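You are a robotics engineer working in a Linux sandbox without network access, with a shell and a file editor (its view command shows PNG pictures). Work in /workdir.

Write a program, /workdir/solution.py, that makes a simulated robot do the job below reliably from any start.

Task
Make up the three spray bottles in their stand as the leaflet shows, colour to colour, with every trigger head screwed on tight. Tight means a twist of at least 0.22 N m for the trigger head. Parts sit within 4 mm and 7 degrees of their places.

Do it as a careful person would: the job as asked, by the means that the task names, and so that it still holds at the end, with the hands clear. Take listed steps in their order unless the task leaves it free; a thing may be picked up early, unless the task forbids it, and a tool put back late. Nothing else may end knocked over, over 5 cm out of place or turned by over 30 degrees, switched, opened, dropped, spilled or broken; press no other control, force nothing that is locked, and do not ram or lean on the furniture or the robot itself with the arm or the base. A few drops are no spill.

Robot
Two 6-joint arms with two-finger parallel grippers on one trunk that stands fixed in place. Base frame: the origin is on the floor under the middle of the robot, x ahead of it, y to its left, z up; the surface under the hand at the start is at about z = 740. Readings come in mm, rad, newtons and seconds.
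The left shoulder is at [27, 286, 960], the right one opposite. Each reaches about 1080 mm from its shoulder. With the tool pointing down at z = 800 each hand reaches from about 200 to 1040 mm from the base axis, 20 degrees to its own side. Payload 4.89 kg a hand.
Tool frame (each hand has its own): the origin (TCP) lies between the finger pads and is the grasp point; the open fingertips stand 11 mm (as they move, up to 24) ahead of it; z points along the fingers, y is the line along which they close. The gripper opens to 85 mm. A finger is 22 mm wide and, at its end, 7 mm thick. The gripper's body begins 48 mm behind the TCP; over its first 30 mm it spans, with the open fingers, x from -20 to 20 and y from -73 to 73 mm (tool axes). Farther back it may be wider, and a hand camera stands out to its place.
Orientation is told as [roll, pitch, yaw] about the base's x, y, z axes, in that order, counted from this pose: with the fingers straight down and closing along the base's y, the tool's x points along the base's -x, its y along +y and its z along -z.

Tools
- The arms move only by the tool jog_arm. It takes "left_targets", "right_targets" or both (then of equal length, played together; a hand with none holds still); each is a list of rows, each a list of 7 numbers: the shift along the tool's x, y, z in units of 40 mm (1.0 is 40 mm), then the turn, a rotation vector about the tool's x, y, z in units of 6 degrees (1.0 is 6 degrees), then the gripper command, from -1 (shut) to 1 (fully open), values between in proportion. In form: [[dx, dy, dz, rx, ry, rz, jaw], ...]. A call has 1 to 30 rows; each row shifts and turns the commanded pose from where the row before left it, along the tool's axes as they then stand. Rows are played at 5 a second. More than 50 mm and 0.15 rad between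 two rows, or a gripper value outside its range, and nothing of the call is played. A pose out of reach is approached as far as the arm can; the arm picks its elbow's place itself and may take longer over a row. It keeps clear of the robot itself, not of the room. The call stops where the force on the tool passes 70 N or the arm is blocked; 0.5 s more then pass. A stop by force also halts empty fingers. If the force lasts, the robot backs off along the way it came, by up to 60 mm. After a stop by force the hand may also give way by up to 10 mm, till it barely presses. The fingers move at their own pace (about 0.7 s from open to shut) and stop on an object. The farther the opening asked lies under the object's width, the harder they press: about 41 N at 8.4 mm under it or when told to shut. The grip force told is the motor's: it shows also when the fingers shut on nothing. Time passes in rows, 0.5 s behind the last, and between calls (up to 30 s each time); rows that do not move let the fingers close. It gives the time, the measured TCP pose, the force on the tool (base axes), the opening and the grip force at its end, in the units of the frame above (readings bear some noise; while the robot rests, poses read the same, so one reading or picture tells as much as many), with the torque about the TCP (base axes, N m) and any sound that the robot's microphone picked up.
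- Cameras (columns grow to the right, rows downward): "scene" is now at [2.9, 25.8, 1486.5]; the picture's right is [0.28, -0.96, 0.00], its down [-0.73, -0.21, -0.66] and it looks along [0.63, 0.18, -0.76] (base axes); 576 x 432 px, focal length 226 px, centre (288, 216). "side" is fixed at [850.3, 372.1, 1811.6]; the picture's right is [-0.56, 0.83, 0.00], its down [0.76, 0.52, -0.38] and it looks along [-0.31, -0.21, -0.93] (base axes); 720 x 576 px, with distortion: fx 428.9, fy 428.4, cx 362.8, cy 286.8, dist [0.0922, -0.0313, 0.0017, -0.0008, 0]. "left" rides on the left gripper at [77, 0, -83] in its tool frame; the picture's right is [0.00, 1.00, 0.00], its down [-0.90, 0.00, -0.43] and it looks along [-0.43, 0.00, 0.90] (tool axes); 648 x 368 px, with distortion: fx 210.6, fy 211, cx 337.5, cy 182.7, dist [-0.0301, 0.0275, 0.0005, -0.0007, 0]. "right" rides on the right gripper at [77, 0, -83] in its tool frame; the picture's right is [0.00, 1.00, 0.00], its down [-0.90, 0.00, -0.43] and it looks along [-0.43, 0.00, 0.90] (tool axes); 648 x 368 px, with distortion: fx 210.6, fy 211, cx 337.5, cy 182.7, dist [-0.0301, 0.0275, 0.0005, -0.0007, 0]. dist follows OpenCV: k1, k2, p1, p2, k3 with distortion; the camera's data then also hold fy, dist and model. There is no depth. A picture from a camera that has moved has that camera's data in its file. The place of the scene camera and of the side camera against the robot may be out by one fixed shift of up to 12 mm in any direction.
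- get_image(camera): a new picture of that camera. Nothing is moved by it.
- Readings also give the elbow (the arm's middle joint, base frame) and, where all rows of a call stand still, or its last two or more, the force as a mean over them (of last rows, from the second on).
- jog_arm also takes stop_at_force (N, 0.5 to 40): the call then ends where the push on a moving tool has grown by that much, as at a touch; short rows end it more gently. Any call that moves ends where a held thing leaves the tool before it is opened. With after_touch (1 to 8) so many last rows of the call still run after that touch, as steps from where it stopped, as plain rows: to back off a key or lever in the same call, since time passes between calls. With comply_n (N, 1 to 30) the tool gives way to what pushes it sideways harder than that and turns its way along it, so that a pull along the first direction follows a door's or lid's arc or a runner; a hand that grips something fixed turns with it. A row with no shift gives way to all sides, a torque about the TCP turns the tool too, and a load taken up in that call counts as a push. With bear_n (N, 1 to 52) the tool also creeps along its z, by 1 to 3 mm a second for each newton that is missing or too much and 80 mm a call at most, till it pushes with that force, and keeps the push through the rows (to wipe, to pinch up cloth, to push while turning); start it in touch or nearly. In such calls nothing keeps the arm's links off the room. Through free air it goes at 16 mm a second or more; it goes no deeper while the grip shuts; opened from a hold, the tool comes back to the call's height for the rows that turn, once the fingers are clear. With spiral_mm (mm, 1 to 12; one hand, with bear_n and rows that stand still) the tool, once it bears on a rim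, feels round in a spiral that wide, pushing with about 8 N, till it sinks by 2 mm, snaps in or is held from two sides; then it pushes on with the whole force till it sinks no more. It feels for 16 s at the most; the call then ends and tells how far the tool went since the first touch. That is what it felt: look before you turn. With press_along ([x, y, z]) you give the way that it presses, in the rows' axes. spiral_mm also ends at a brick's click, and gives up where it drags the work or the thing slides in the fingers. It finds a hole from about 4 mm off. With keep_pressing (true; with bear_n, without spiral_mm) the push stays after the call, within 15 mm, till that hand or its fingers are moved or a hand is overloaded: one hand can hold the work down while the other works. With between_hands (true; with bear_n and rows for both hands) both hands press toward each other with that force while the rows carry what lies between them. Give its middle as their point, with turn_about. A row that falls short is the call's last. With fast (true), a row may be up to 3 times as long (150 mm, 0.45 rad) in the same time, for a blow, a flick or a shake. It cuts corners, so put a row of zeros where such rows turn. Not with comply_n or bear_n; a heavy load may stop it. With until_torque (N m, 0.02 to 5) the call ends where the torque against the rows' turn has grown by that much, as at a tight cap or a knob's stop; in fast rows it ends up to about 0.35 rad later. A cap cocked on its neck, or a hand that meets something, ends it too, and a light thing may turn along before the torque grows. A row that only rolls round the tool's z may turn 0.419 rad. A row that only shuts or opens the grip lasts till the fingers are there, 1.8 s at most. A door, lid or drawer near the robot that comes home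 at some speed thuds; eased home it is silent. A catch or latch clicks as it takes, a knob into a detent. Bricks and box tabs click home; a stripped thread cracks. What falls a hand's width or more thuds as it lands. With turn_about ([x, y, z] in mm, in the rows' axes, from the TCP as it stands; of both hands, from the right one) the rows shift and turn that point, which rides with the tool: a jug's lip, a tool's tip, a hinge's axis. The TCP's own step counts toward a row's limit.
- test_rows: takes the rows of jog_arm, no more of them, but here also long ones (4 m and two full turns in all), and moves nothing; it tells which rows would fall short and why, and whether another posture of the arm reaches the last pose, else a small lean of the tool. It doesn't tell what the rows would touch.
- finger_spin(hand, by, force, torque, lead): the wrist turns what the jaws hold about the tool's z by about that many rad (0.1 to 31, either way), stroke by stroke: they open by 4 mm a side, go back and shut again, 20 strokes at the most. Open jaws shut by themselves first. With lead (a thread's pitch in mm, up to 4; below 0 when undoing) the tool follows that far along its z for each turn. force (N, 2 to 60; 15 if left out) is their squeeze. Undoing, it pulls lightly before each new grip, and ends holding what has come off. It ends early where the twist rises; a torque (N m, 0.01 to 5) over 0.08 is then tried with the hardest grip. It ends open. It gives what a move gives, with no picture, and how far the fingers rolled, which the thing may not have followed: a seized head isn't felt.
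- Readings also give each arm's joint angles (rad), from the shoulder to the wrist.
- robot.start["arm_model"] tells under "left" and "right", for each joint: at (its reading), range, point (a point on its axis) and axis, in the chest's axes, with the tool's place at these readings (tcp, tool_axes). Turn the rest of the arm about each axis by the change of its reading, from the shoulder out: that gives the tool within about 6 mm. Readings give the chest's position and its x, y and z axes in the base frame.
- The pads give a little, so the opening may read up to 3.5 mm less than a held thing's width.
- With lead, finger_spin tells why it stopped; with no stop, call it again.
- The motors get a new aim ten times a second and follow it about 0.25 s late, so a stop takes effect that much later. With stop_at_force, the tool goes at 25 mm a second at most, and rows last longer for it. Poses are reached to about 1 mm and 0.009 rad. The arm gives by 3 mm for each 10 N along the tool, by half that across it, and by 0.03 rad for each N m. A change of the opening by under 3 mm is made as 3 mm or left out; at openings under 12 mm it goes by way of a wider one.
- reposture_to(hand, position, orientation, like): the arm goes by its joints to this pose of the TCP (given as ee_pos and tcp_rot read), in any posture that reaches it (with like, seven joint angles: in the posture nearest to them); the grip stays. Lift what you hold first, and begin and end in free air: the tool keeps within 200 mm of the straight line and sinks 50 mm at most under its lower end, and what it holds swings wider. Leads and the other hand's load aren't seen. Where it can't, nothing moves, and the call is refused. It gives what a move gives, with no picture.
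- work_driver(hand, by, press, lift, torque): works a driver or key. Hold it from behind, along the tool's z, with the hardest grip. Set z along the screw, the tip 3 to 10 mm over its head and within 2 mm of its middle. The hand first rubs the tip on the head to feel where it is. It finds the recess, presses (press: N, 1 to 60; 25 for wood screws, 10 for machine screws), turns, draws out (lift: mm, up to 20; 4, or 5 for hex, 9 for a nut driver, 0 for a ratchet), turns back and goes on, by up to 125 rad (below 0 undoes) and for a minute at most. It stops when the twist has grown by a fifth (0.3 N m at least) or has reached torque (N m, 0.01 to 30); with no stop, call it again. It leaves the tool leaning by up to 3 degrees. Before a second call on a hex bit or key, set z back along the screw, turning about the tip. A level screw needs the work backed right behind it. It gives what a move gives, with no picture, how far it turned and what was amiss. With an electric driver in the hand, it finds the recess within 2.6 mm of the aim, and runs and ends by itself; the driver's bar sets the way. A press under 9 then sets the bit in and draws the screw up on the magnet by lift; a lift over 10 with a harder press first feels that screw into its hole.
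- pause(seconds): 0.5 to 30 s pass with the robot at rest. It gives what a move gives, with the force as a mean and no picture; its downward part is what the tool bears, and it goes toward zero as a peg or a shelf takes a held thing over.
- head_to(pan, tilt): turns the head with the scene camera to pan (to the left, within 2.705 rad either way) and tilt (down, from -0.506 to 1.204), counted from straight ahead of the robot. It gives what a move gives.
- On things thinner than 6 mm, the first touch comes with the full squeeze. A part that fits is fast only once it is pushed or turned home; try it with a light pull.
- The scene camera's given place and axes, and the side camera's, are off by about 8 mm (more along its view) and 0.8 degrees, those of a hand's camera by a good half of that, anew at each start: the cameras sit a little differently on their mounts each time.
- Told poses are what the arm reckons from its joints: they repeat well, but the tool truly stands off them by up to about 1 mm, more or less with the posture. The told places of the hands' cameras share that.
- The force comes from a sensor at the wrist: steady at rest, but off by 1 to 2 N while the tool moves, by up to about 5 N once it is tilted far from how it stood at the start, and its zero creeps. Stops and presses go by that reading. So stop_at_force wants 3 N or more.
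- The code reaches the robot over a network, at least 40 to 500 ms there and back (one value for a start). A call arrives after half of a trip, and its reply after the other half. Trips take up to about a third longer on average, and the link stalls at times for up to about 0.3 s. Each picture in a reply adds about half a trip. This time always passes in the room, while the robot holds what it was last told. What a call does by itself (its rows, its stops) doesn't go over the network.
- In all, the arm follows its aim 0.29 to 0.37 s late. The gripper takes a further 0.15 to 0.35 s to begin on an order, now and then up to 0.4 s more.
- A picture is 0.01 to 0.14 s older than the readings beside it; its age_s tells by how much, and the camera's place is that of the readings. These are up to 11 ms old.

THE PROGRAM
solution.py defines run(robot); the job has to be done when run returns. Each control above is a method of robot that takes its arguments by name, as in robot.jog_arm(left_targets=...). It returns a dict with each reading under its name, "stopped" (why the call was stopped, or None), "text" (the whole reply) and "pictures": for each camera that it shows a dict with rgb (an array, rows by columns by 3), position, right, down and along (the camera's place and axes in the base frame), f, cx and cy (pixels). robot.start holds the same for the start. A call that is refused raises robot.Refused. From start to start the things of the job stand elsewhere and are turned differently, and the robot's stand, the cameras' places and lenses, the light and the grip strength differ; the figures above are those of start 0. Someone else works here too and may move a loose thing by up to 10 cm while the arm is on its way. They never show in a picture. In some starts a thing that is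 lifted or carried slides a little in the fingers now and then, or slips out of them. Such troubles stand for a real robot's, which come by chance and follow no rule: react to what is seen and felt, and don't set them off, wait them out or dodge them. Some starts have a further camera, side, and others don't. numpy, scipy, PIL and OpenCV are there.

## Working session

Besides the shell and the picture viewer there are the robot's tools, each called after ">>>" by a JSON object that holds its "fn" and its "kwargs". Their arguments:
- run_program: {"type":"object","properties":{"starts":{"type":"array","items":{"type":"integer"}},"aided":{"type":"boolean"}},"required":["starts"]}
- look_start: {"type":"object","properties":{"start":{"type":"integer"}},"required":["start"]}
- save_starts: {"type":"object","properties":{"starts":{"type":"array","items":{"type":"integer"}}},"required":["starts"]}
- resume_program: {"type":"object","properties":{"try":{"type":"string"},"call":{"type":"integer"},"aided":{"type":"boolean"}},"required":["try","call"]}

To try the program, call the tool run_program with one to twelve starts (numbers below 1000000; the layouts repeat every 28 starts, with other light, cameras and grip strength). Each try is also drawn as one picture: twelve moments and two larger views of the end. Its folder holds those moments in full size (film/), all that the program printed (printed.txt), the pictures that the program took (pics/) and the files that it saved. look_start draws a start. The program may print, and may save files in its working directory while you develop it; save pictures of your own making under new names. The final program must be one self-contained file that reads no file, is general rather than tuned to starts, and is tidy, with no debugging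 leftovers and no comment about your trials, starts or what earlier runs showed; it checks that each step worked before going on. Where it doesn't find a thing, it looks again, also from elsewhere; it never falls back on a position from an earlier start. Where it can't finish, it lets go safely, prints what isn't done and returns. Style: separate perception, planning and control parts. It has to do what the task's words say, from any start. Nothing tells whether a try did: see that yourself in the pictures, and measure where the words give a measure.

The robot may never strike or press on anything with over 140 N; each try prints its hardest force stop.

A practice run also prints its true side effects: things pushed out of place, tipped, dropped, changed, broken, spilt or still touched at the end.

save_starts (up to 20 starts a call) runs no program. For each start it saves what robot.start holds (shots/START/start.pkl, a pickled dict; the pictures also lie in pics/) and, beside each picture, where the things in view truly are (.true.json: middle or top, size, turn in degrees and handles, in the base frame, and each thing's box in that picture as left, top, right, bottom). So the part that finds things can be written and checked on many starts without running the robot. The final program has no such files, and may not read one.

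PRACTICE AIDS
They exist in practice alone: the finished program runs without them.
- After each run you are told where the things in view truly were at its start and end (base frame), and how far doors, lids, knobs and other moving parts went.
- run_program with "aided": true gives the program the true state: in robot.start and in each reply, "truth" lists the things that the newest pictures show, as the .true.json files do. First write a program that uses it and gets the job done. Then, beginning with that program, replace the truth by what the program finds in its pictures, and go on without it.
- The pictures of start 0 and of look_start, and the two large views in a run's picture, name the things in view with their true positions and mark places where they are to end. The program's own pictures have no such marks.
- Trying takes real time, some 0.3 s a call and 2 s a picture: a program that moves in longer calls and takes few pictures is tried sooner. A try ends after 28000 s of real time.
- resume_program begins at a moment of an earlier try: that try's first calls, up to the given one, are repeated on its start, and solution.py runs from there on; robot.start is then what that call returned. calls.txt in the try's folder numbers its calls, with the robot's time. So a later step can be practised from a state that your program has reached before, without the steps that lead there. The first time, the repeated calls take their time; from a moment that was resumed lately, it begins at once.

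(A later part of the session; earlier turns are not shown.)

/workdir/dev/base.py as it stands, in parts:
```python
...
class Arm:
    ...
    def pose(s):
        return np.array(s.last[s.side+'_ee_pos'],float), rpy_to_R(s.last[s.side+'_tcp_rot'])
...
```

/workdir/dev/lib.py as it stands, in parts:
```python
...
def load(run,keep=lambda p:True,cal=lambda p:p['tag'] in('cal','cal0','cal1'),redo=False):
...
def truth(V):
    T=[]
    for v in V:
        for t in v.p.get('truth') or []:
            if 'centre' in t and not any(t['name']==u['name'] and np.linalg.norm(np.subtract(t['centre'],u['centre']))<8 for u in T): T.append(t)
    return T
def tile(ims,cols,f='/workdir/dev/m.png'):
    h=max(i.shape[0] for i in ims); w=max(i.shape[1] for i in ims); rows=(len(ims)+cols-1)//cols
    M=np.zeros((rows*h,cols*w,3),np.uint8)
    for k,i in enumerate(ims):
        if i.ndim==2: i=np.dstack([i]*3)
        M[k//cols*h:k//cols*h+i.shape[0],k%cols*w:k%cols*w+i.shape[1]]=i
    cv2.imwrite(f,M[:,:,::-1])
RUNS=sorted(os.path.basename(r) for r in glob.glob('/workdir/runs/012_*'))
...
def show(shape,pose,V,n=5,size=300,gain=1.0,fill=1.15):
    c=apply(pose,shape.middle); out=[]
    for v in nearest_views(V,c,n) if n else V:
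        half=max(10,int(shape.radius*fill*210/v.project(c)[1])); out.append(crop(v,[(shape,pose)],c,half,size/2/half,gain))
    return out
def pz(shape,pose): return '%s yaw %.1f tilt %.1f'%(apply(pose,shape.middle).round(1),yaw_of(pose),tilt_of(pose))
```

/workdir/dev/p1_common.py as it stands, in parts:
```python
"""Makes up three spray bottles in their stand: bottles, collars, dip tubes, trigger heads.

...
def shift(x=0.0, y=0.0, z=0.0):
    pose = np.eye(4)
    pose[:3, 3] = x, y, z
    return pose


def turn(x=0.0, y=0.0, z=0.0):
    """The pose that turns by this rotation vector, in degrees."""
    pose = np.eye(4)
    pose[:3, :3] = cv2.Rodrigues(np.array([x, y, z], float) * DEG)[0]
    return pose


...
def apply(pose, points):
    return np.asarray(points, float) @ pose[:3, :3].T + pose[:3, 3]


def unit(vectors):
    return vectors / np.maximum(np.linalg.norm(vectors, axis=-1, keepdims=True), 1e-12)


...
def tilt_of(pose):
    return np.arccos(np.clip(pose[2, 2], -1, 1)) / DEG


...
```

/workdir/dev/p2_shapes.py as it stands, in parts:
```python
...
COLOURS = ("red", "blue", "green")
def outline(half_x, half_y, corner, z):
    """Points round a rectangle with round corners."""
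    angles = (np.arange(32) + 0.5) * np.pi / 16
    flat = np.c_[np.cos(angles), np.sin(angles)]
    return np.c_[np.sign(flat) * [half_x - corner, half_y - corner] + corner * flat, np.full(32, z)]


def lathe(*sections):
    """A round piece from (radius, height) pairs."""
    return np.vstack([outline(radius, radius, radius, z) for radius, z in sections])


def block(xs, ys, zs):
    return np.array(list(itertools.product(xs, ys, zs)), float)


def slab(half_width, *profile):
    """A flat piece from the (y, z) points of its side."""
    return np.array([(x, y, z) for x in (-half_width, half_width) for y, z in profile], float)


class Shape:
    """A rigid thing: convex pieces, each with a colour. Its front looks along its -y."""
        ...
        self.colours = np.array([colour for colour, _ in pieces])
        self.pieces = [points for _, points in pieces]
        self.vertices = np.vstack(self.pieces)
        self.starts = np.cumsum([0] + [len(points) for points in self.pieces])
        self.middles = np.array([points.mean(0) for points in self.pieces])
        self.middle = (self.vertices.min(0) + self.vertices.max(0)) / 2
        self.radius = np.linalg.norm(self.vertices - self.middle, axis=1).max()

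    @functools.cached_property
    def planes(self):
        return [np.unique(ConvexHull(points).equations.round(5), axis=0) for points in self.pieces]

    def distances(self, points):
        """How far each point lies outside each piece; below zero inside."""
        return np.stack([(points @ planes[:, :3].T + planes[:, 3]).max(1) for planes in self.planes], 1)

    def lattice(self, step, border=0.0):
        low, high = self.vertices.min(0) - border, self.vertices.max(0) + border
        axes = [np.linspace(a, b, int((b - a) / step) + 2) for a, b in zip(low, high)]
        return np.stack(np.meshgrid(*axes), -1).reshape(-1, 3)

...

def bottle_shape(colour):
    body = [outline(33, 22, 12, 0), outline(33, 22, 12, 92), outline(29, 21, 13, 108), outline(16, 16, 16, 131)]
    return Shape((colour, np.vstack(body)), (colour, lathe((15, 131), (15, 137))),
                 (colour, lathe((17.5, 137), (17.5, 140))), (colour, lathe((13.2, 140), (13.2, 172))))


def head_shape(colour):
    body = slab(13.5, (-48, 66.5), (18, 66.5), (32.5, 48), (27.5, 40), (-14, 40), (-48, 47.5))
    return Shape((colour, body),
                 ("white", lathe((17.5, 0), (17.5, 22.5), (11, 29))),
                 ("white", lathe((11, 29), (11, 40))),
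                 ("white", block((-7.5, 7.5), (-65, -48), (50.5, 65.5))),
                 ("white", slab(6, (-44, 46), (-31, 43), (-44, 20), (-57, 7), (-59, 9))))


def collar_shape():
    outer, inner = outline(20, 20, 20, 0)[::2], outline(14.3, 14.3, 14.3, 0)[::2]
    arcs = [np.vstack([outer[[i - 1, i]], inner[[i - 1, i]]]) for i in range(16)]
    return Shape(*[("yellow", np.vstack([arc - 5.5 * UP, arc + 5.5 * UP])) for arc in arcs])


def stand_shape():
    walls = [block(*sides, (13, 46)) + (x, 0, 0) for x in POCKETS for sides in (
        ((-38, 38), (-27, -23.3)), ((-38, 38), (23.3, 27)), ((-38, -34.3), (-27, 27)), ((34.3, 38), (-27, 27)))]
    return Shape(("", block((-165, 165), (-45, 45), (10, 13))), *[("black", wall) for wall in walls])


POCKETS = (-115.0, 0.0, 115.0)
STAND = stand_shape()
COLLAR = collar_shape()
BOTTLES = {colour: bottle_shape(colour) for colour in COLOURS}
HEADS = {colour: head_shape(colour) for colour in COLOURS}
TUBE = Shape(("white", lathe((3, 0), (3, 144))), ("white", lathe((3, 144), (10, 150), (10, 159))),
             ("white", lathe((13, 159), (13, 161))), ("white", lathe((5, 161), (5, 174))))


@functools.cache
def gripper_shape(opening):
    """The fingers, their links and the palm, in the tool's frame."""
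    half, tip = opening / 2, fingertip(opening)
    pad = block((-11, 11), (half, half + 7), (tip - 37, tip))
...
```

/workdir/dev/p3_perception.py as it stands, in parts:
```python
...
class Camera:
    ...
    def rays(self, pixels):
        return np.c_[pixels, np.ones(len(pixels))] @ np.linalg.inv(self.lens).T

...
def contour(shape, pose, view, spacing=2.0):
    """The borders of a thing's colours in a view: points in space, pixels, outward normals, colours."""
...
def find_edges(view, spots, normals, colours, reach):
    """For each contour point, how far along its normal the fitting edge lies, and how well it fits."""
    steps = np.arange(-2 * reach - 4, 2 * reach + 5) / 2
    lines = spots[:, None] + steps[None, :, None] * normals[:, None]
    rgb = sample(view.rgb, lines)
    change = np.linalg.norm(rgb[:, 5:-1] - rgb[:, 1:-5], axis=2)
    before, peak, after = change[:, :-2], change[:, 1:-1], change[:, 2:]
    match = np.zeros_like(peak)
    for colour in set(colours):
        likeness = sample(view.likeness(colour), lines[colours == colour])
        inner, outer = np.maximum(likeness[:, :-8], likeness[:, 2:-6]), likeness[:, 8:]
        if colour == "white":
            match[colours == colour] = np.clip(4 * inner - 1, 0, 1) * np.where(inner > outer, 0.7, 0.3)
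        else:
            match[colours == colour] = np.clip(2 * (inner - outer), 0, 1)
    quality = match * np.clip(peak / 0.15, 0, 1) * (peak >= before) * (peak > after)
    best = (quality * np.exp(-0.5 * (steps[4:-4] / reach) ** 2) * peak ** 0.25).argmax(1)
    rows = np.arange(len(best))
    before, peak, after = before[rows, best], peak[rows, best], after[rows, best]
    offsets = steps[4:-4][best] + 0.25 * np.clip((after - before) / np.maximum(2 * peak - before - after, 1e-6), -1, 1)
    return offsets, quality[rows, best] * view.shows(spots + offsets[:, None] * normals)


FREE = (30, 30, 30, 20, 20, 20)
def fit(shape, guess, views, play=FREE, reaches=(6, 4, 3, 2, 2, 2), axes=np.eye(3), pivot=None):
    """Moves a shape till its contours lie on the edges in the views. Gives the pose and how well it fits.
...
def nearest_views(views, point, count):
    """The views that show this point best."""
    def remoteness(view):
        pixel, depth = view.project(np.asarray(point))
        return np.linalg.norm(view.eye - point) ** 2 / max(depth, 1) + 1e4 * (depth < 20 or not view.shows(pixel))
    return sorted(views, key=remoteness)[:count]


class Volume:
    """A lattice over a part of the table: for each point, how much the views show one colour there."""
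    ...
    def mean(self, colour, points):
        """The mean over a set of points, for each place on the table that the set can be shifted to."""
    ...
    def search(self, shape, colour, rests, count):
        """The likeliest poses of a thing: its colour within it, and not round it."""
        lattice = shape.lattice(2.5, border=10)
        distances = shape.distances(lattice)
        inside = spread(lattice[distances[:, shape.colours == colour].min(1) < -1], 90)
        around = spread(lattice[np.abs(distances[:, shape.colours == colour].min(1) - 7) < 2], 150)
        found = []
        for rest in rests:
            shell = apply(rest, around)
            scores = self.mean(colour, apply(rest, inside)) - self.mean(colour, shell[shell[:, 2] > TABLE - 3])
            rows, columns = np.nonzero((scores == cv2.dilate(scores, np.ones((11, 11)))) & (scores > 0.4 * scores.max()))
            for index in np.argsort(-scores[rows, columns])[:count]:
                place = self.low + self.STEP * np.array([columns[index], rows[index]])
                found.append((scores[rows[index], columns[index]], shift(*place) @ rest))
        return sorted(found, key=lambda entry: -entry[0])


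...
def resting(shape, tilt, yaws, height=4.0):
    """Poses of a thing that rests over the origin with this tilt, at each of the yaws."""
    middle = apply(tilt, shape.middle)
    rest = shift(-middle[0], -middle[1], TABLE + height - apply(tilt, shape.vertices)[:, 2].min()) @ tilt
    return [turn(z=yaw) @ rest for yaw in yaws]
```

View /workdir/dev/m.png

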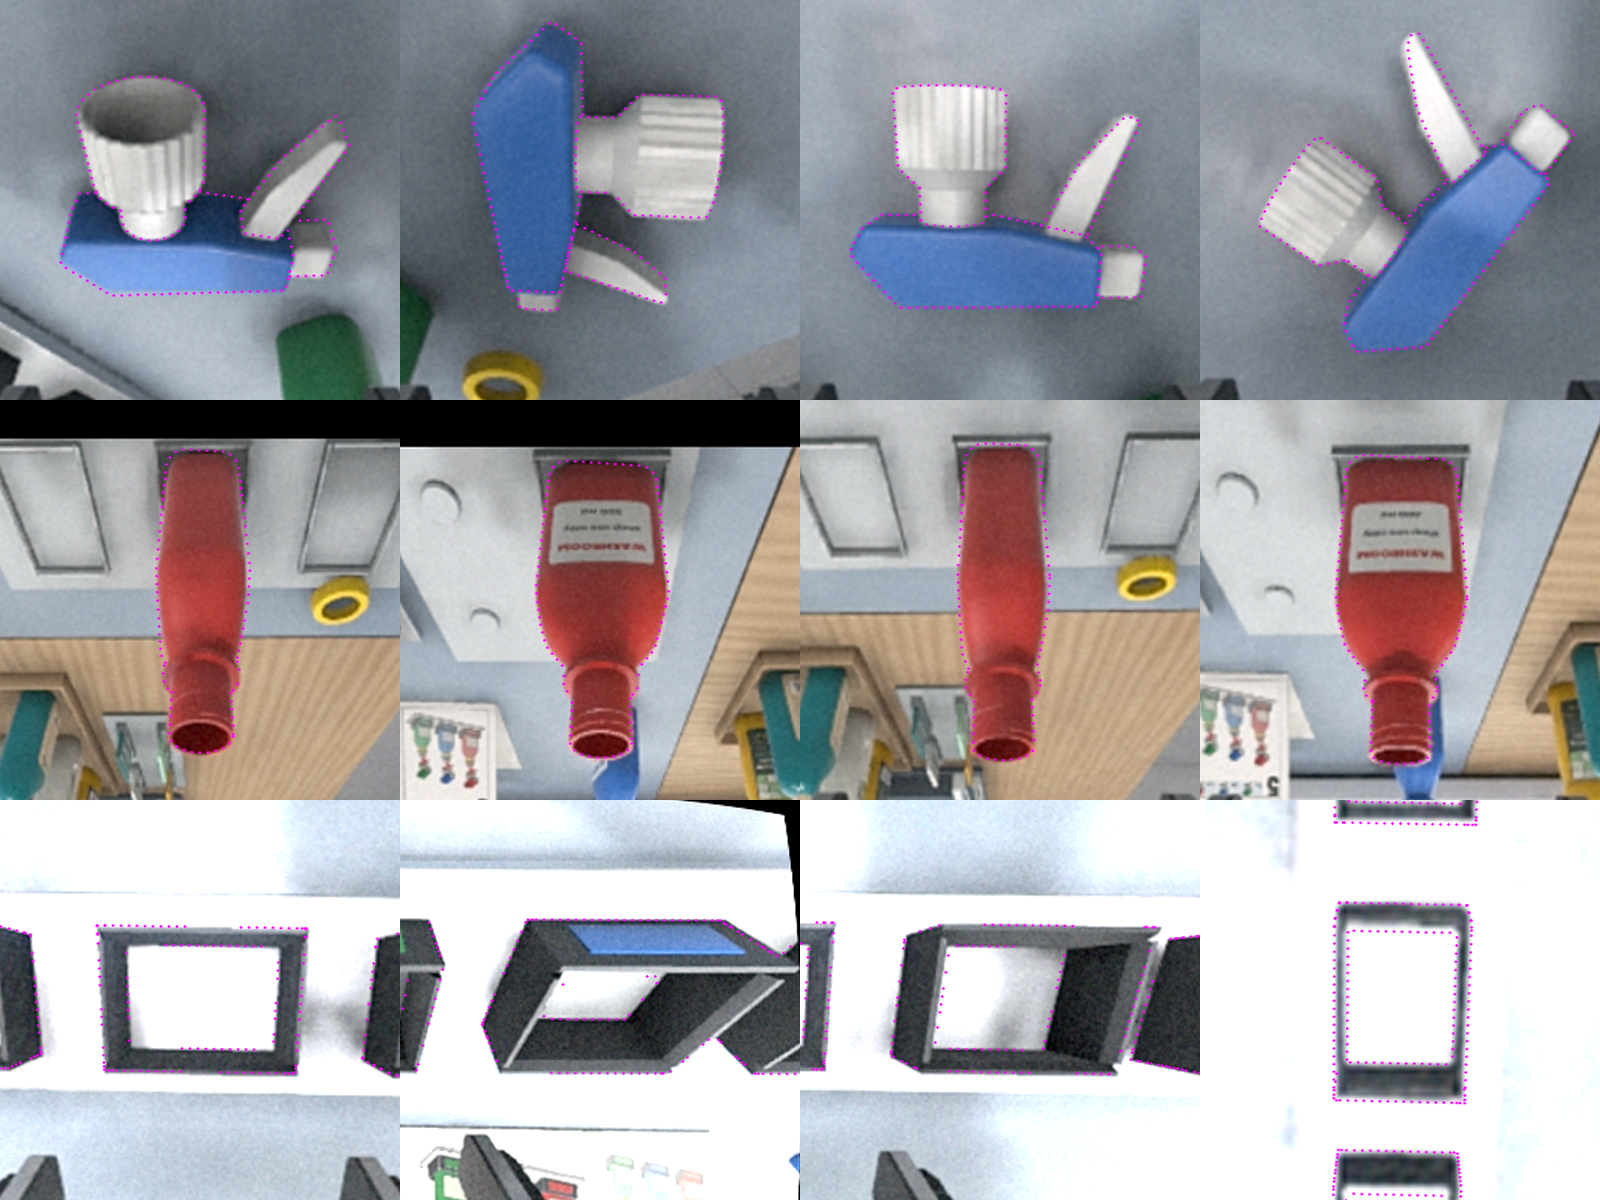

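```bash
cd /workdir/dev; cat > shp.py <<'EOF'
from lib import *
V=load('004_start0')
def bevel(hw,b,*prof):
    p=np.array(prof,float); n=unit((np.roll(p,-1,0)-p)[:,::-1]*(1,-1)); m=n+np.roll(n,1,0); m/= (m*n).sum(1)[:,None]
    s=np.sign(((p-p.mean(0))*m).sum())
    return np.vstack([slab(hw-b,*p),slab(hw,*(p-s*b*m))])
def head(q,colour):
    body=bevel(q['hw'],q['b'],(q['yf'],q['zt']),(q['y1'],q['zt']),(q['y2'],q['z2']),(q['y3'],q['zb']),(q['y4'],q['zb']),(q['yf'],q['z5']))
    return Shape((colour,body),("white",lathe((q['r'],0),(q['r'],q['h1']),(q['rs'],q['h2']))),("white",lathe((q['rs'],q['h2']),(q['rs'],q['zb']))),
      ("white",block((-q['nw'],q['nw']),(q['ny'],q['yf']),(q['nz0'],q['nz1']))),
      ("white",slab(q['tw'],(q['ta'],46),(q['tb'],43.5),(q['tc'],q['tcz']),(q['td'],q['tdz']),(q['te'],q['tez']),(q['tf'],q['tfz']))))
def bottle(q,colour):
    body=[outline(q['x']-q['b'],q['y']-q['b'],q['c'],0),outline(q['x'],q['y'],q['c'],q['zb']),outline(q['x'],q['y'],q['c'],q['z1']),outline(q['x2'],q['y2'],min(q['c2'],q['y2']),108),outline(q['x3'],q['y3'],min(q['c3'],q['y3']),120),outline(q['r4'],q['r4'],q['r4'],q['z4'])]
    return Shape((colour,np.vstack(body)),(colour,lathe((q['r4'],q['z4']),(q['r5'],q['z5']))),(colour,lathe((q['rr'],q['z5']),(q['rr'],q['z6']))),(colour,lathe((q['rn'],q['z6']),(q['rn'],q['zt']))))
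def stand(q,_):
    W=[]
    for x in POCKETS:
        for s in (1,-1):
            W.append(np.array([(x+a*(q['ix']+q['t']),s*(q['iy']+d),z) for a in(1,-1) for d,z in((0,13),(q['t'],13),(0,q['z1']))]+[(x+a*(q['ix']+q['e']),s*(q['iy']+q['f']),q['z2']) for a in (1,-1)]))
            W.append(np.array([(x+s*(q['ix']+d),a*(q['iy']+q['t']),z) for a in(1,-1) for d,z in((0,13),(q['t'],13),(0,q['z1']))]+[(x+s*(q['ix']+q['f']),a*(q['iy']+q['e']),q['z2']) for a in (1,-1)]))
    return Shape(*[('black',w) for w in W])
def collar(q,_):
    outer, inner = outline(*[q['o']]*3, 0)[::2], outline(*[q['i']]*3, 0)[::2]
    arcs = [np.vstack([outer[[i - 1, i]], inner[[i - 1, i]]]) for i in range(16)]
    return Shape(*[("yellow", np.vstack([arc - q['h'] * UP, arc + q['h'] * UP])) for arc in arcs])
def tube(q,_):
    return Shape(("white", lathe((q['r'], 42), (q['r'], q['z1']))), ("white", lathe((q['r'], q['z1']), (q['rp'], q['z2']), (q['rp'], q['z3']))),("white", lathe((q['rf'], q['z3']), (q['rf'], q['z4']))), ("white", lathe((q['rn'], q['z4']), (q['rn'], 174))))
def score(S,pose,W):
    a=b=0
    for v in W:
        c=contour(S,pose,v,1.0)
        if c is None: continue
        o,ql=find_edges(v,*c[1:],3); a+=(ql*np.exp(-.5*(o/.9)**2)).sum(); b+=ql.sum()*.7+.15*len(o)
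    return a/b
def tune(mk,q,inst,play=FREE,sweeps=(1,1,.5,.5,.3,.3)):
    for st in sweeps:
        inst=[(c,fit(mk(q,c),p,W,play,(3,2,2,2))[0],W) for c,p,W in inst]
        f=lambda q:np.mean([score(mk(q,c),p,W) for c,p,W in inst])
        f0=f(q)
        for k in q:
            a,b=f({**q,k:q[k]-st}),f({**q,k:q[k]+st}); d=st*np.clip((b-a)/max(2*(2*f0-a-b),1e-3),-1,1)
            n={**q,k:round(float(q[k]+d),2)}; f1=f(n)
            if f1>f0: q,f0=n,f1
    print(round(f0,3),q)
    for c,p,W in inst: print(p[:3,3],pz(mk(q,c),p)); ims.extend(show(mk(q,c),p,W,2,330,fill=.5 if mk is stand else 1.1))
def find(shape,col,rests,W,c,play=FREE):
    F=Volume(W,np.array(c)-100,np.array(c)+100).search(shape,col,rests,2)
    return (col,max([fit(shape,p,W,play) for s,p in F[:6]],key=lambda r:r[1])[0],W)
ims=[]; Y=range(0,360,15); w=sys.argv[1]
if 'h' in w:
  S=HEADS['blue']; R=resting(S,turn(y=94),Y)+resting(S,turn(y=-94),Y)+resting(S,turn(),Y)
  tune(head,dict(hw=14.5,b=1.5,yf=-48,zt=66.5,y1=18,y2=32.5,z2=48,y3=27.5,zb=40,y4=-14,z5=47.5,r=17.5,h1=22.5,rs=11,h2=29,nw=7.5,ny=-65,nz0=50.5,nz1=65.5,tw=6,ta=-42,tb=-30,tc=-39,tcz=27,td=-56,tdz=7,te=-60,tez=10,tf=-52,tfz=28),
   [find(S,'blue',R,V[10:15],(439,121)),find(HEADS['green'],'green',R,V[38:41],(541,-97))])
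if 'b' in w:
  S=BOTTLES['red']; I=[find(S,'red',resting(S,turn(),Y[:12]),V[20:25],(535,555))]
  for r,c,at in (('012_start22','green',(496,178)),('012_start4','green',(338,576))):
    S=BOTTLES[c]; I.append(find(S,c,resting(S,turn(x=90),Y)+resting(S,turn(y=90),Y),nearest_views(load(r,lambda p:p['tag']=='cal0'),at+(760,),5),at))
  tune(bottle,dict(x=33,y=22,b=2,c=12,zb=4,z1=92,x2=29,y2=21,c2=13,x3=22,y3=18,c3=15,r4=15,z4=130,r5=14,z5=137,rr=17.5,z6=140,rn=13.2,zt=172),I)
if 's' in w:
  tune(stand,dict(ix=34.3,iy=23.3,t=2.5,z1=41,z2=46,e=2.5,f=4.5),[('black',shift(604,226,740)@turn(z=-91),V[17:20]+V[:3])],(9,9,.01,.01,.01,5))
if 'c' in w:
  tune(collar,dict(o=20,i=14.3,h=5.5),[('yellow',shift(369,234,745.5),V[15:17]),('yellow',shift(355,353,745.5),V[15:17])])
if 't' in w:
  tune(tube,dict(r=3,z1=144,rp=10,z2=150,z3=159,rf=13,z4=161,rn=5),[('white',shift(x,y,748),V[35:38]) for x,y in((475,-194),(571,-194))],(9,9,.01,2,2,.1))
tile(ims,5,'m%s.png'%w)
EOF
(timeout 550 python shp.py ht &  timeout 550 python shp.py bsc; wait)
```

```text
0.946 {'hw': 13.73, 'b': 1.5, 'yf': -48.72, 'zt': 66.7, 'y1': 18.4, 'y2': 32.78, 'z2': 48.89, 'y3': 27.88, 'zb': 40.08, 'y4': -16.9, 'z5': 47.43, 'r': 17.48, 'h1': 21.97, 'rs': 11.02, 'h2': 29.1, 'nw': 6.9, 'ny': -63.54, 'nz0': 49.38, 'nz1': 64.71, 'tw': 6.05, 'ta': -41.95, 'tb': -32.03, 'tc': -38.67, 'tcz': 25.82, 'td': -55.25, 'tdz': 6.58, 'te': -57.47, 'tez': 7.97, 'tf': -49.73, 'tfz': 27.04}
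[432.75  83.29 759.71] [439.6 119.3 757. ] yaw -126.4 tilt 94.3
[ 528.38 -106.56  748.69] [541.7 -97.4 781.7] yaw 125.4 tilt 1.4
0.638 {'r': 2.25, 'z1': 143.71, 'rp': 9.3, 'z2': 147.93, 'z3': 160.97, 'rf': 13, 'z4': 161.29, 'rn': 4.49}
[ 473.28 -194.75  748.02] [ 475.3 -194.4  856. ] yaw -0.0 tilt 1.1
[ 574.75 -188.32  748.09] [ 572.9 -192.4  856. ] yaw -0.0 tilt 2.4
0.999 {'x': 32.25, 'y': 21.1, 'b': 3.78, 'c': 11.71, 'zb': 3.15, 'z1': 93.65, 'x2': 28.76, 'y2': 19.07, 'c2': 12.99, 'x3': 20.0, 'y3': 16.81, 'c3': 15, 'r4': 15.23, 'z4': 130, 'r5': 13.28, 'z5': 137.91, 'rr': 17.5, 'z6': 140.56, 'rn': 13.3, 'zt': 171.83}
[535.37 554.16 747.3 ] [535.4 554.5 833.2] yaw 90.5 tilt 0.3
[470.96 259.99 763.34] [495.2 177.6 762.2] yaw 18.3 tilt 90.8
[371.13 495.82 772.97] [338.9 575.4 771.1] yaw 105.8 tilt 91.2
0.964 {'ix': 33.99, 'iy': 23.3, 't': 4.46, 'z1': 42.49, 'z2': 45.35, 'e': 3.8, 'f': 4.47}
[604.23 225.91 740.  ] [604.2 225.9 769.2] yaw -91.0 tilt 0.0
0.874 {'o': 20, 'i': 14.77, 'h': 5.3}
[369.41 233.11 746.27] [369.4 233.1 746.3] yaw 3.4 tilt 0.3
[354.84 352.81 747.68] [354.8 352.8 747.7] yaw 1.8 tilt 0.4
```

```bash
cd /workdir/dev; python -c "
import cv2,numpy as np
a=cv2.imread('mht.png');b=cv2.imread('mbsc.png');cv2.imwrite('m.png',np.vstack([a,b]))"
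```

```text
(no output)
```

View /workdir/dev/m.png

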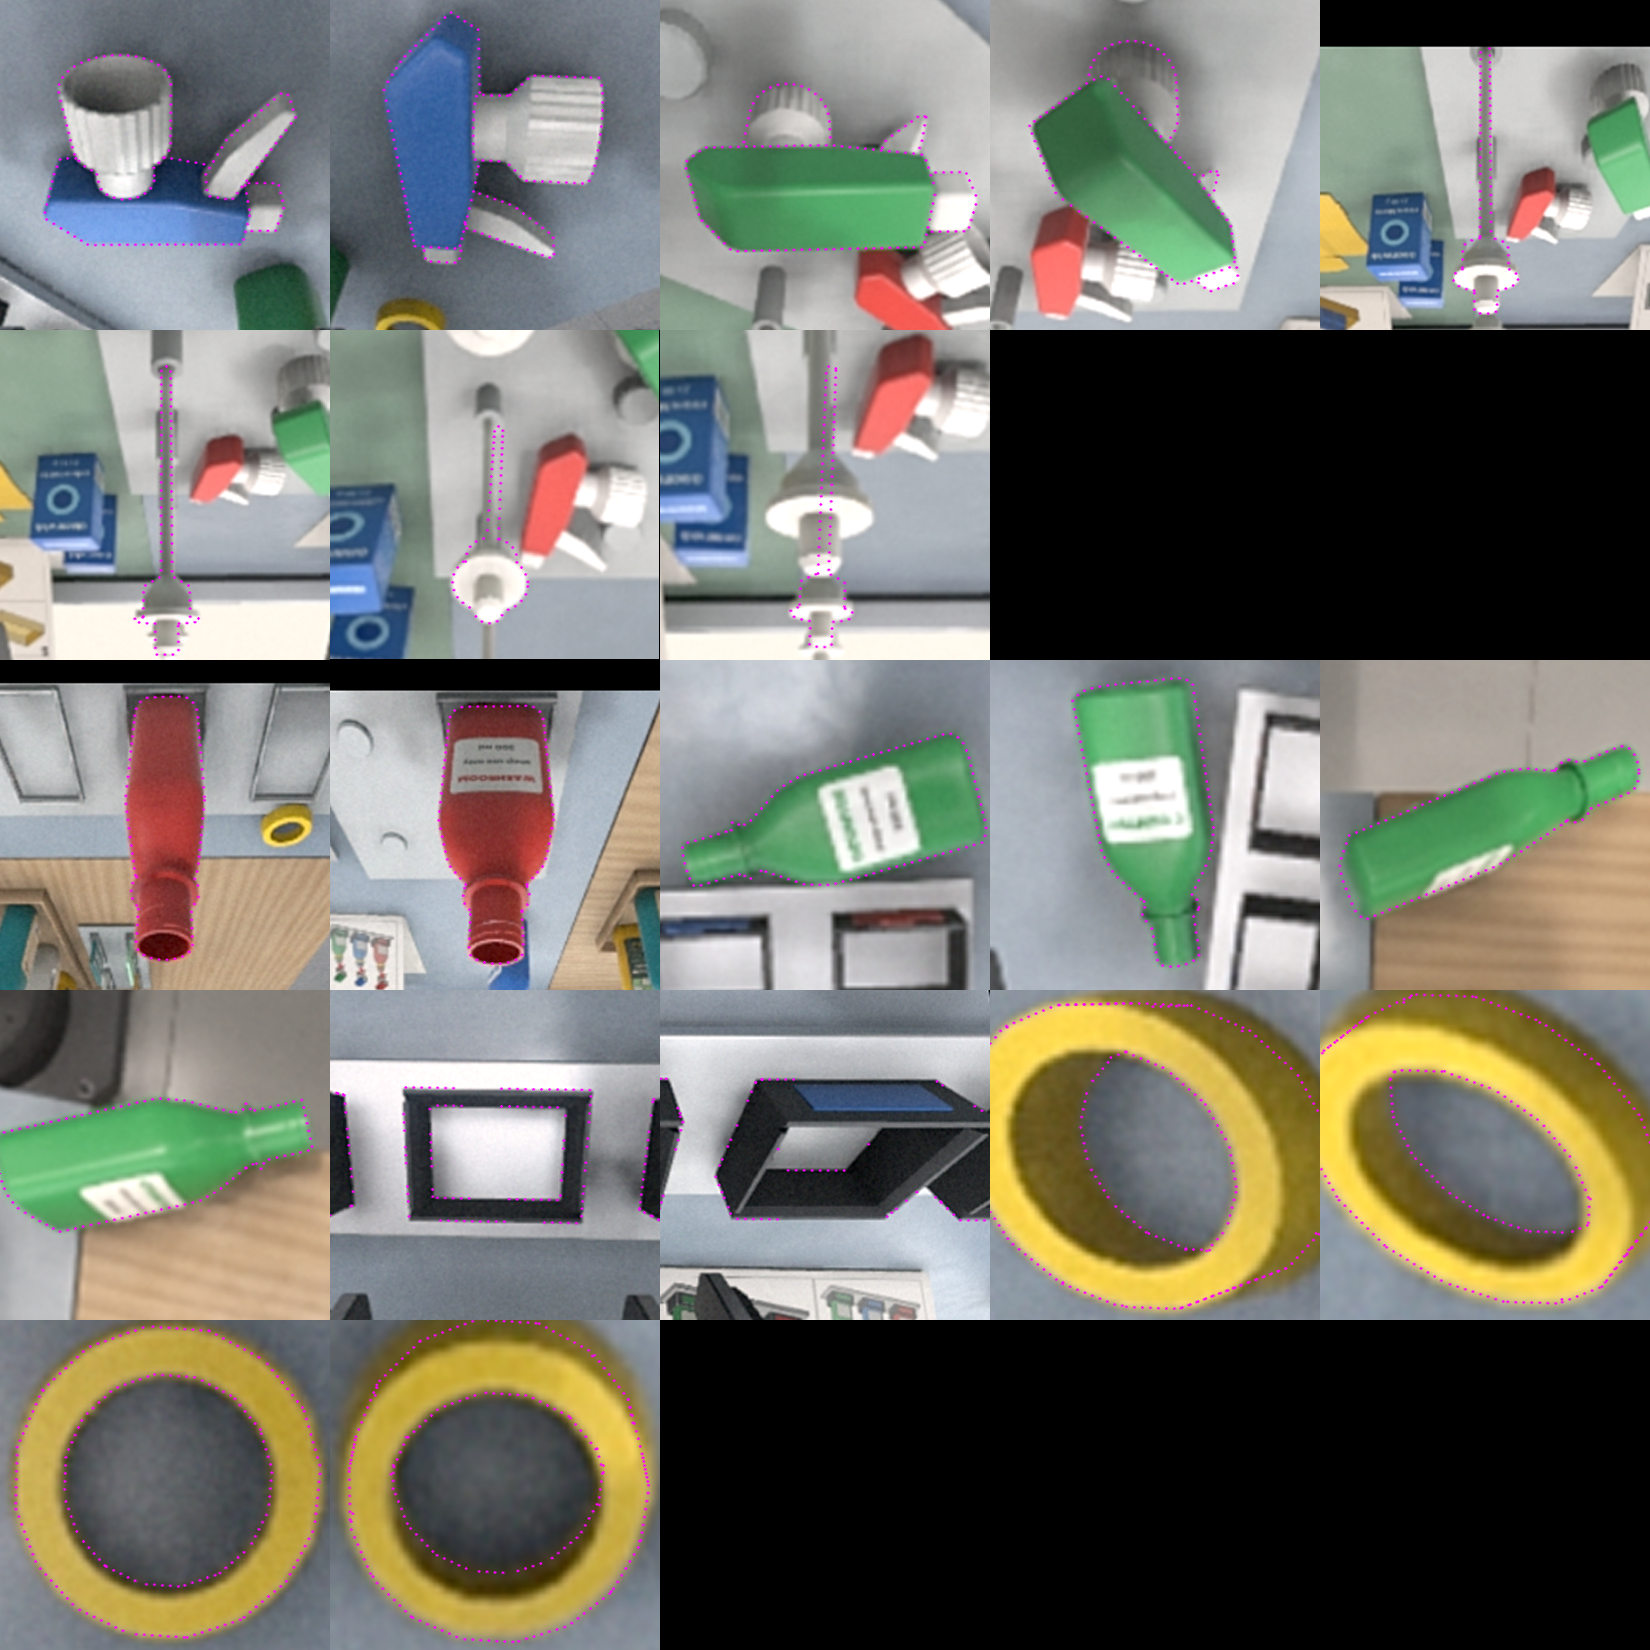

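```bash
cd /workdir/dev; cat > t.py <<'EOF'
from lib import *
W=load('007_start0'); ims=[]
for k in (9,10,11,13,14,15,17,18,19):
    v=W[k]; ims.append(cv2.resize((np.clip(v.rgb*.8,0,1)**.8*255).astype(np.uint8)[115:255,312:362][::-1,::-1],None,fx=3.6,fy=3.6,interpolation=cv2.INTER_CUBIC))
tile(ims,9)
EOF
python t.py
```

```text
(no output)
```

View /workdir/dev/m.png

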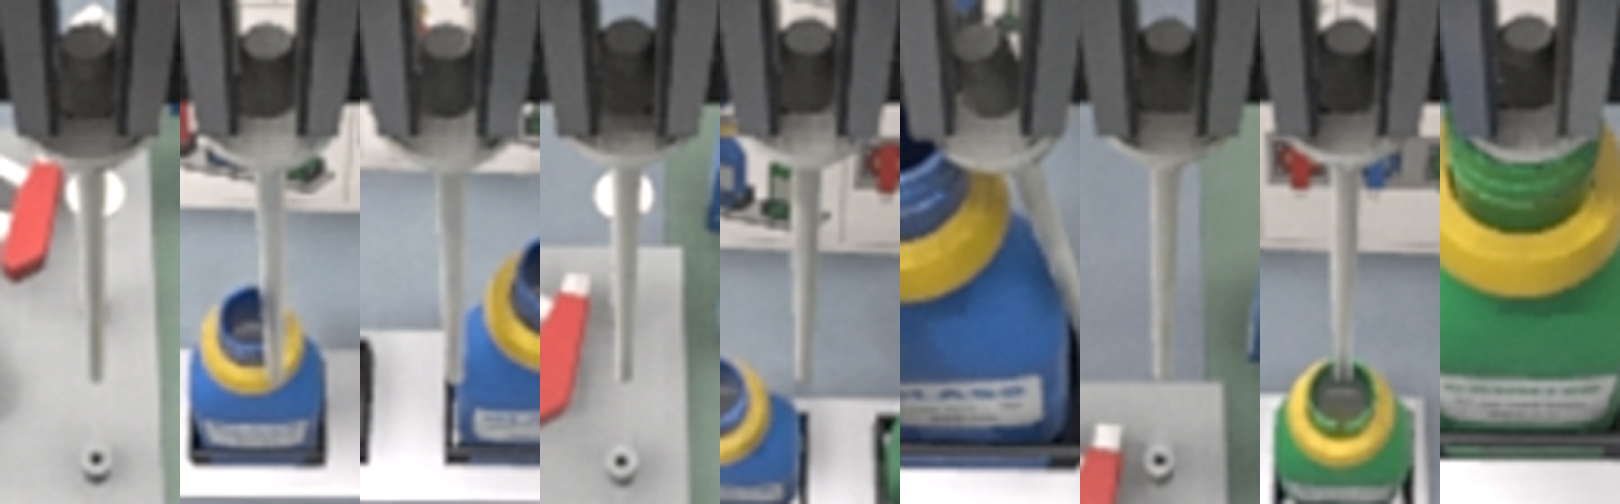

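```bash
cd /workdir/dev; python - <<'EOF'
s=open('p2_shapes.py').read()
i=s.index('def bottle_shape'); j=s.index('@functools.cache\ndef gripper_shape')
s=s[:i]+'''def bottle_shape(colour):
    body = [outline(28.6, 17.6, 11.7, 0), outline(32.4, 21.3, 11.7, 3.2), outline(32.4, 21.3, 11.7, 93.6),
            outline(28.8, 19.1, 13, 108), outline(20, 16.8, 15, 120), lathe((15.2, 130))]
    return Shape((colour, np.vstack(body)), (colour, lathe((15.2, 130), (13.3, 138))),
                 (colour, lathe((17.5, 138), (17.5, 140.6))), (colour, lathe((13.3, 140.6), (13.3, 172))))


def head_shape(colour):
    core = slab(12.3, (-48.7, 66.7), (18.4, 66.7), (32.8, 48.9), (27.9, 40.1), (-16.9, 40.1), (-48.7, 47.4))
    faces = slab(13.8, (-47.2, 65.2), (17.7, 65.2), (31, 48.8), (27, 41.6), (-16.7, 41.6), (-47.2, 48.6))
    trigger = slab(6, (-42, 46), (-32, 43.5), (-38.7, 25.8), (-55.3, 6.6), (-57.5, 8), (-49.7, 27))
    return Shape((colour, np.vstack([core, faces])), ("white", lathe((17.5, 0), (17.5, 22), (11, 29))),
                 ("white", lathe((11, 29), (11, 40))), ("white", block((-7, 7), (-63.6, -48.7), (49.4, 64.7))),
                 ("white", trigger))


def collar_shape():
    outer, inner = lathe((20.2, 0))[::2], lathe((14.8, 0))[::2]
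    arcs = [np.vstack([outer[[i - 1, i]], inner[[i - 1, i]]]) for i in range(16)]
    return Shape(*[("yellow", np.vstack([arc - 5.3 * UP, arc + 5.3 * UP])) for arc in arcs])


def stand_shape():
    long, short = (slab(length, (inner, 13), (inner + 4.4, 13), (inner + 4.4, 45.4), (inner, 42.5))
                   for length, inner in ((38.2, 23.3), (27.5, 34.0)))
    walls = [apply(shift(x) @ turn(z=yaw), wall) for x in POCKETS
             for wall, yaw in ((long, 0), (short, 90), (long, 180), (short, 270))]
    return Shape(("", block((-165, 165), (-45, 45), (0, 13))), *[("black", wall) for wall in walls])


POCKETS = (-115.0, 0.0, 115.0)
STAND = stand_shape()
COLLAR = collar_shape()
BOTTLES = {colour: bottle_shape(colour) for colour in COLOURS}
HEADS = {colour: head_shape(colour) for colour in COLOURS}
TUBE = Shape(("white", lathe((2.8, 0), (2.8, 143))), ("white", lathe((2.8, 143), (9.5, 151), (9.5, 159.5))),
             ("white", lathe((13, 159.5), (13, 161.3))), ("white", lathe((4.8, 161.3), (4.8, 174))))
TUBE_TOP = Shape(*[("white", piece) for piece in TUBE.pieces[2:]])


'''+s[j:]
open('p2_shapes.py','w').write(s)
s=open('p3_perception.py').read()
s=s.replace("np.where(inner > outer, 0.7, 0.3)","np.where(inner > outer, 0.7, 0.45)")
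s=s.replace("distances = shape.distances(lattice)","distances = shape.distances(lattice)[:, shape.colours == colour].min(1)")
s=s.replace("lattice[distances[:, shape.colours == colour].min(1) < -1]","lattice[distances < -0.5]").replace("np.abs(distances[:, shape.colours == colour].min(1) - 7)","np.abs(distances - 7)")
s=s.replace("shape.lattice(2.5, border=10)","shape.lattice(shape.radius / 30 + 0.6, border=10)")
open('p3_perception.py','w').write(s)
EOF
cat > t.py <<'EOF'
from lib import *
Y=range(0,360,15)
def cands(vol,V,shape,col,rests,peaks,tries,play=FREE,n=6,fshape=None):
    F=vol.search(shape,col,rests,peaks); groups=[]
    for s,p in F:
        c=apply(p,shape.middle)
        for g in groups:
            if np.linalg.norm(apply(g[0][1],shape.middle)[:2]-c[:2])<max(25,shape.radius*.6): g.append((s,p)); break
        else: groups.append([(s,p)])
    out=[]
    for g in groups[:peaks]:
        W=nearest_views(V,apply(g[0][1],shape.middle),n)
        p,q=max([fit(fshape or shape,p,W,play) for s,p in g[:tries]],key=lambda r:r[1]); out.append((q,g[0][0],p))
    return sorted(out,key=lambda r:-r[0])
def rep(name,shape,C,T,key):
    o=[]
    for q,s,p in C:
        c=apply(p,shape.middle); t=min([t for t in T if key in t['name']],key=lambda t:np.linalg.norm(c-t['centre'])); e=c-t['centre']
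        o.append('%.2f/%.2f '%(q,s)+('(%.1f %.1f %.1f t%.0f)'%(*e,tilt_of(p)-t['tilt']) if np.linalg.norm(e)<15 else '-'))
    print('  ',name,' | '.join(o))
for r in RUNS[int(sys.argv[1])::2]:
    V=load(r,lambda p:p['tag']=='cal0'); T=truth(V); t=time.time(); vol=Volume(V,(180,-480),(960,900)); print(r)
    for c,key in zip(COLOURS,('washroom','glass ref','counter')):
        S=BOTTLES[c]; rep(c,S,cands(vol,V,S,c,resting(S,turn(),Y[:12])+resting(S,turn(x=90),Y)+resting(S,turn(y=90),Y),2,5),T,key)
        S=HEADS[c]; rep(c+'H',S,cands(vol,V,S,c,resting(S,turn(),Y)+resting(S,turn(y=94),Y)+resting(S,turn(y=-94),Y),4,8),T,'trigger head')
    rep('collar',COLLAR,cands(vol,V,COLLAR,'yellow',resting(COLLAR,turn(),[0]),6,1),T,'collar')
    rep('stand',STAND,cands(vol,V,STAND,'black',resting(STAND,turn(),range(0,180,5),0),2,4,(30,30,2,.3,.3,10)),T,'bottle stand')
    rep('tube',TUBE,cands(vol,V,TUBE_TOP,'white',[shift(z=748)],8,1,(9,9,2,1,1,1),fshape=TUBE),T,'dip')
    print(round(time.time()-t))
EOF
export OMP_NUM_THREADS=1; (python t.py 0 > o0.txt & python t.py 1 > o1.txt; wait); cat o0.txt | head -42
```

```text
012_start11
   red 0.65/0.50 (-0.3 -0.1 -2.4 t1) | 0.14/0.37 -
   redH 0.65/0.61 (0.4 2.1 -0.8 t0) | 0.23/0.62 - | 0.16/0.44 - | 0.10/0.45 -
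   blue 0.59/0.47 (-1.2 0.7 -1.2 t0) | 0.16/0.34 -
   blueH 0.60/0.50 (-0.4 -0.2 -0.0 t2) | 0.28/0.49 - | 0.15/0.34 - | 0.13/0.37 -
   green 0.66/0.45 (-0.1 0.1 -0.9 t-1) | 0.26/0.36 -
   greenH 0.51/0.38 (-1.6 0.6 0.2 t0) | 0.26/0.38 - | 0.25/0.40 - | 0.16/0.40 -
   collar 0.81/0.52 (0.2 -0.1 0.3 t3) | 0.71/0.56 (-0.2 0.0 0.2 t1) | 0.68/0.57 (-0.7 0.0 -0.5 t-2) | 0.18/0.24 - | 0.17/0.26 -
   stand 0.68/0.30 (-0.7 0.6 -0.1 t0) | 0.47/0.28 -
   tube 0.18/0.32 - | 0.15/0.35 - | 0.15/0.39 - | 0.06/0.33 - | 0.05/0.31 - | 0.05/0.32 - | 0.04/0.31 - | 0.04/0.32 -
16
012_start19
   red 0.72/0.45 (-0.8 -0.1 -1.1 t0) | 0.13/0.34 -
   redH 0.66/0.56 (-0.4 0.4 0.4 t0) | 0.32/0.38 - | 0.30/0.51 - | 0.18/0.33 -
   blue 0.26/0.34 - | 0.18/0.36 -
   blueH 0.61/0.45 (1.9 0.0 0.7 t1) | 0.29/0.48 - | 0.18/0.34 - | 0.13/0.39 -
   green 0.62/0.37 (-0.7 0.2 -0.7 t0) | 0.11/0.20 -
   greenH 0.49/0.33 (0.1 -1.2 -0.1 t3) | 0.16/0.22 - | 0.11/0.21 - | 0.10/0.17 -
   collar 0.77/0.55 (0.0 -0.5 1.9 t1) | 0.72/0.64 (-0.9 0.1 1.5 t0) | 0.51/0.29 (0.2 0.2 1.8 t1)
   stand 0.66/0.29 (-0.2 -0.3 0.0 t0) | 0.47/0.26 -
   tube 0.24/0.29 - | 0.22/0.30 - | 0.18/0.36 - | 0.16/0.34 - | 0.11/0.29 - | 0.11/0.27 - | 0.10/0.34 - | 0.10/0.27 -
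16
012_start25
   red 0.77/0.45 (0.7 1.7 -2.2 t1) | 0.18/0.28 -
   redH 0.65/0.54 (2.2 1.1 -0.7 t2) | 0.31/0.50 - | 0.17/0.29 - | 0.15/0.37 -
   blue 0.23/0.36 - | 0.13/0.30 -
   blueH 0.63/0.62 (-0.0 -0.1 -1.3 t1) | 0.36/0.59 - | 0.23/0.40 - | 0.17/0.40 -
   green 0.56/0.44 (0.0 1.4 -2.7 t1) | 0.10/0.21 -
   greenH 0.55/0.36 (0.1 -0.7 -1.8 t1) | 0.15/0.21 - | 0.10/0.19 - | 0.09/0.21 -
   collar 0.81/0.63 (0.1 1.8 2.1 t2) | 0.75/0.64 (1.4 2.5 0.3 t-2) | 0.71/0.74 (0.2 1.4 0.5 t0) | 0.34/0.30 - | 0.10/0.32 -
   stand 0.76/0.40 (0.8 1.4 -1.4 t0) | 0.58/0.35 -
   tube 0.15/0.32 - | 0.14/0.32 - | 0.13/0.36 - | 0.13/0.30 - | 0.10/0.26 - | 0.09/0.29 - | 0.09/0.28 - | 0.05/0.33 -
16
012_start4
   red 0.75/0.50 (0.9 -0.6 -2.8 t0) | 0.14/0.35 -
   redH 0.65/0.55 (1.8 0.9 -2.0 t3) | 0.29/0.56 - | 0.17/0.36 - | 0.08/0.32 -
   blue 0.72/0.38 (1.7 -0.7 -2.1 t1) | 0.14/0.35 -
   blueH 0.60/0.62 (0.9 1.8 -0.2 t-0) | 0.25/0.61 - | 0.18/0.42 - | 0.12/0.35 -
   green 0.76/0.48 (0.8 -0.5 -1.4 t-0) | 0.23/0.32 -
   greenH 0.54/0.38 (-0.3 0.8 -3.4 t1) | 0.20/0.42 - | 0.20/0.39 - | 0.18/0.43 -
   collar 0.79/0.62 (1.4 -0.1 0.4 t-1) | 0.78/0.52 (0.4 -0.9 2.6 t3) | 0.71/0.65 (1.4 -1.1 -0.2 t-2)
   stand 0.67/0.30 (0.8 0.1 -0.2 t0) | 0.42/0.28 -
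```

```bash
cd /workdir/dev; cat > st.py <<'EOF'
from lib import *
def stereo(a,b,mode=0):
    base=np.linalg.norm(b.eye-a.eye); x=(b.eye-a.eye)/base; y=unit(np.cross(a.pose[:3,2],x)); R=np.column_stack([x,y,np.cross(x,y)])
    K=a.camera.lens; size=a.camera.size; ims=[]; ok=[]
    for v in (a,b):
        H=K@v.pose[:3,:3].T@R@np.linalg.inv(K); fl=cv2.INTER_LINEAR|cv2.WARP_INVERSE_MAP
        ims.append(cv2.warpPerspective(cv2.GaussianBlur(v.raw,(0,0),.7),H,size,flags=fl)); ok.append(cv2.warpPerspective(v.clear.astype(np.float32),H,size,flags=fl)>.99)
    m=cv2.StereoSGBM_create(4,80,5,P1=600,P2=3000,disp12MaxDiff=1,preFilterCap=31,uniquenessRatio=12,speckleWindowSize=40,speckleRange=1,mode=cv2.STEREO_SGBM_MODE_HH)
    pad=lambda i:np.pad(i,((0,0),(84,0),(0,0)))
    d=m.compute(pad(ims[0]),pad(ims[1]))[:,84:]/16.
    g=cv2.blur(np.abs(cv2.Sobel(ims[0].astype(np.float32),-1,1,0)).max(2),(3,3))/8
    r,c=np.nonzero((d>6)&ok[0]); k=ok[1][r,np.clip(c-d[r,c],0,999).astype(int)]; r,c=r[k],c[k]
    P=a.eye+(a.camera.rays(np.c_[c,r])*(K[0,0]*base/d[r,c])[:,None])@R.T
    return P,g[r,c],(r,c),ims[0]
def hm(P,s=1.6,lo=(150,-560),hi=(1100,1000),zmax=1000):
    im=np.full((int((hi[0]-lo[0])/s),int((hi[1]-lo[1])/s),3),40,np.uint8); P=P[np.argsort(P[:,2])]
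    r=((hi[0]-P[:,0])/s).astype(int); c=((hi[1]-P[:,1])/s).astype(int); k=(r>=0)&(c>=0)&(r<im.shape[0])&(c<im.shape[1])
    col=cv2.applyColorMap((np.clip((P[:,2]-730)/(zmax-730),0,1)**.6*255).astype(np.uint8)[:,None],cv2.COLORMAP_TURBO)[:,0,::-1]
    im[r[k],c[k]]=col[k]; return im
if __name__=='__main__':
    V=load(sys.argv[1]); ims=[]
    for k in (0,21,27,45):
        P,g,rc,im=stereo(V[k],V[k+1]); col=cv2.applyColorMap((np.clip((P[:,2]-730)/270,0,1)**.6*255).astype(np.uint8)[:,None],cv2.COLORMAP_TURBO)[:,0,::-1]
        o=np.zeros_like(im); o[rc]=col; o2=np.zeros_like(im); o2[rc]=col*(g>3)[:,None]; ims+=[i[::-1,::-1] for i in (im,o,o2)]
    tile([cv2.resize(i,None,fx=.85,fy=.85,interpolation=cv2.INTER_AREA) for i in ims],3)
EOF
python st.py 012_start11
```

```text
(no output)
```

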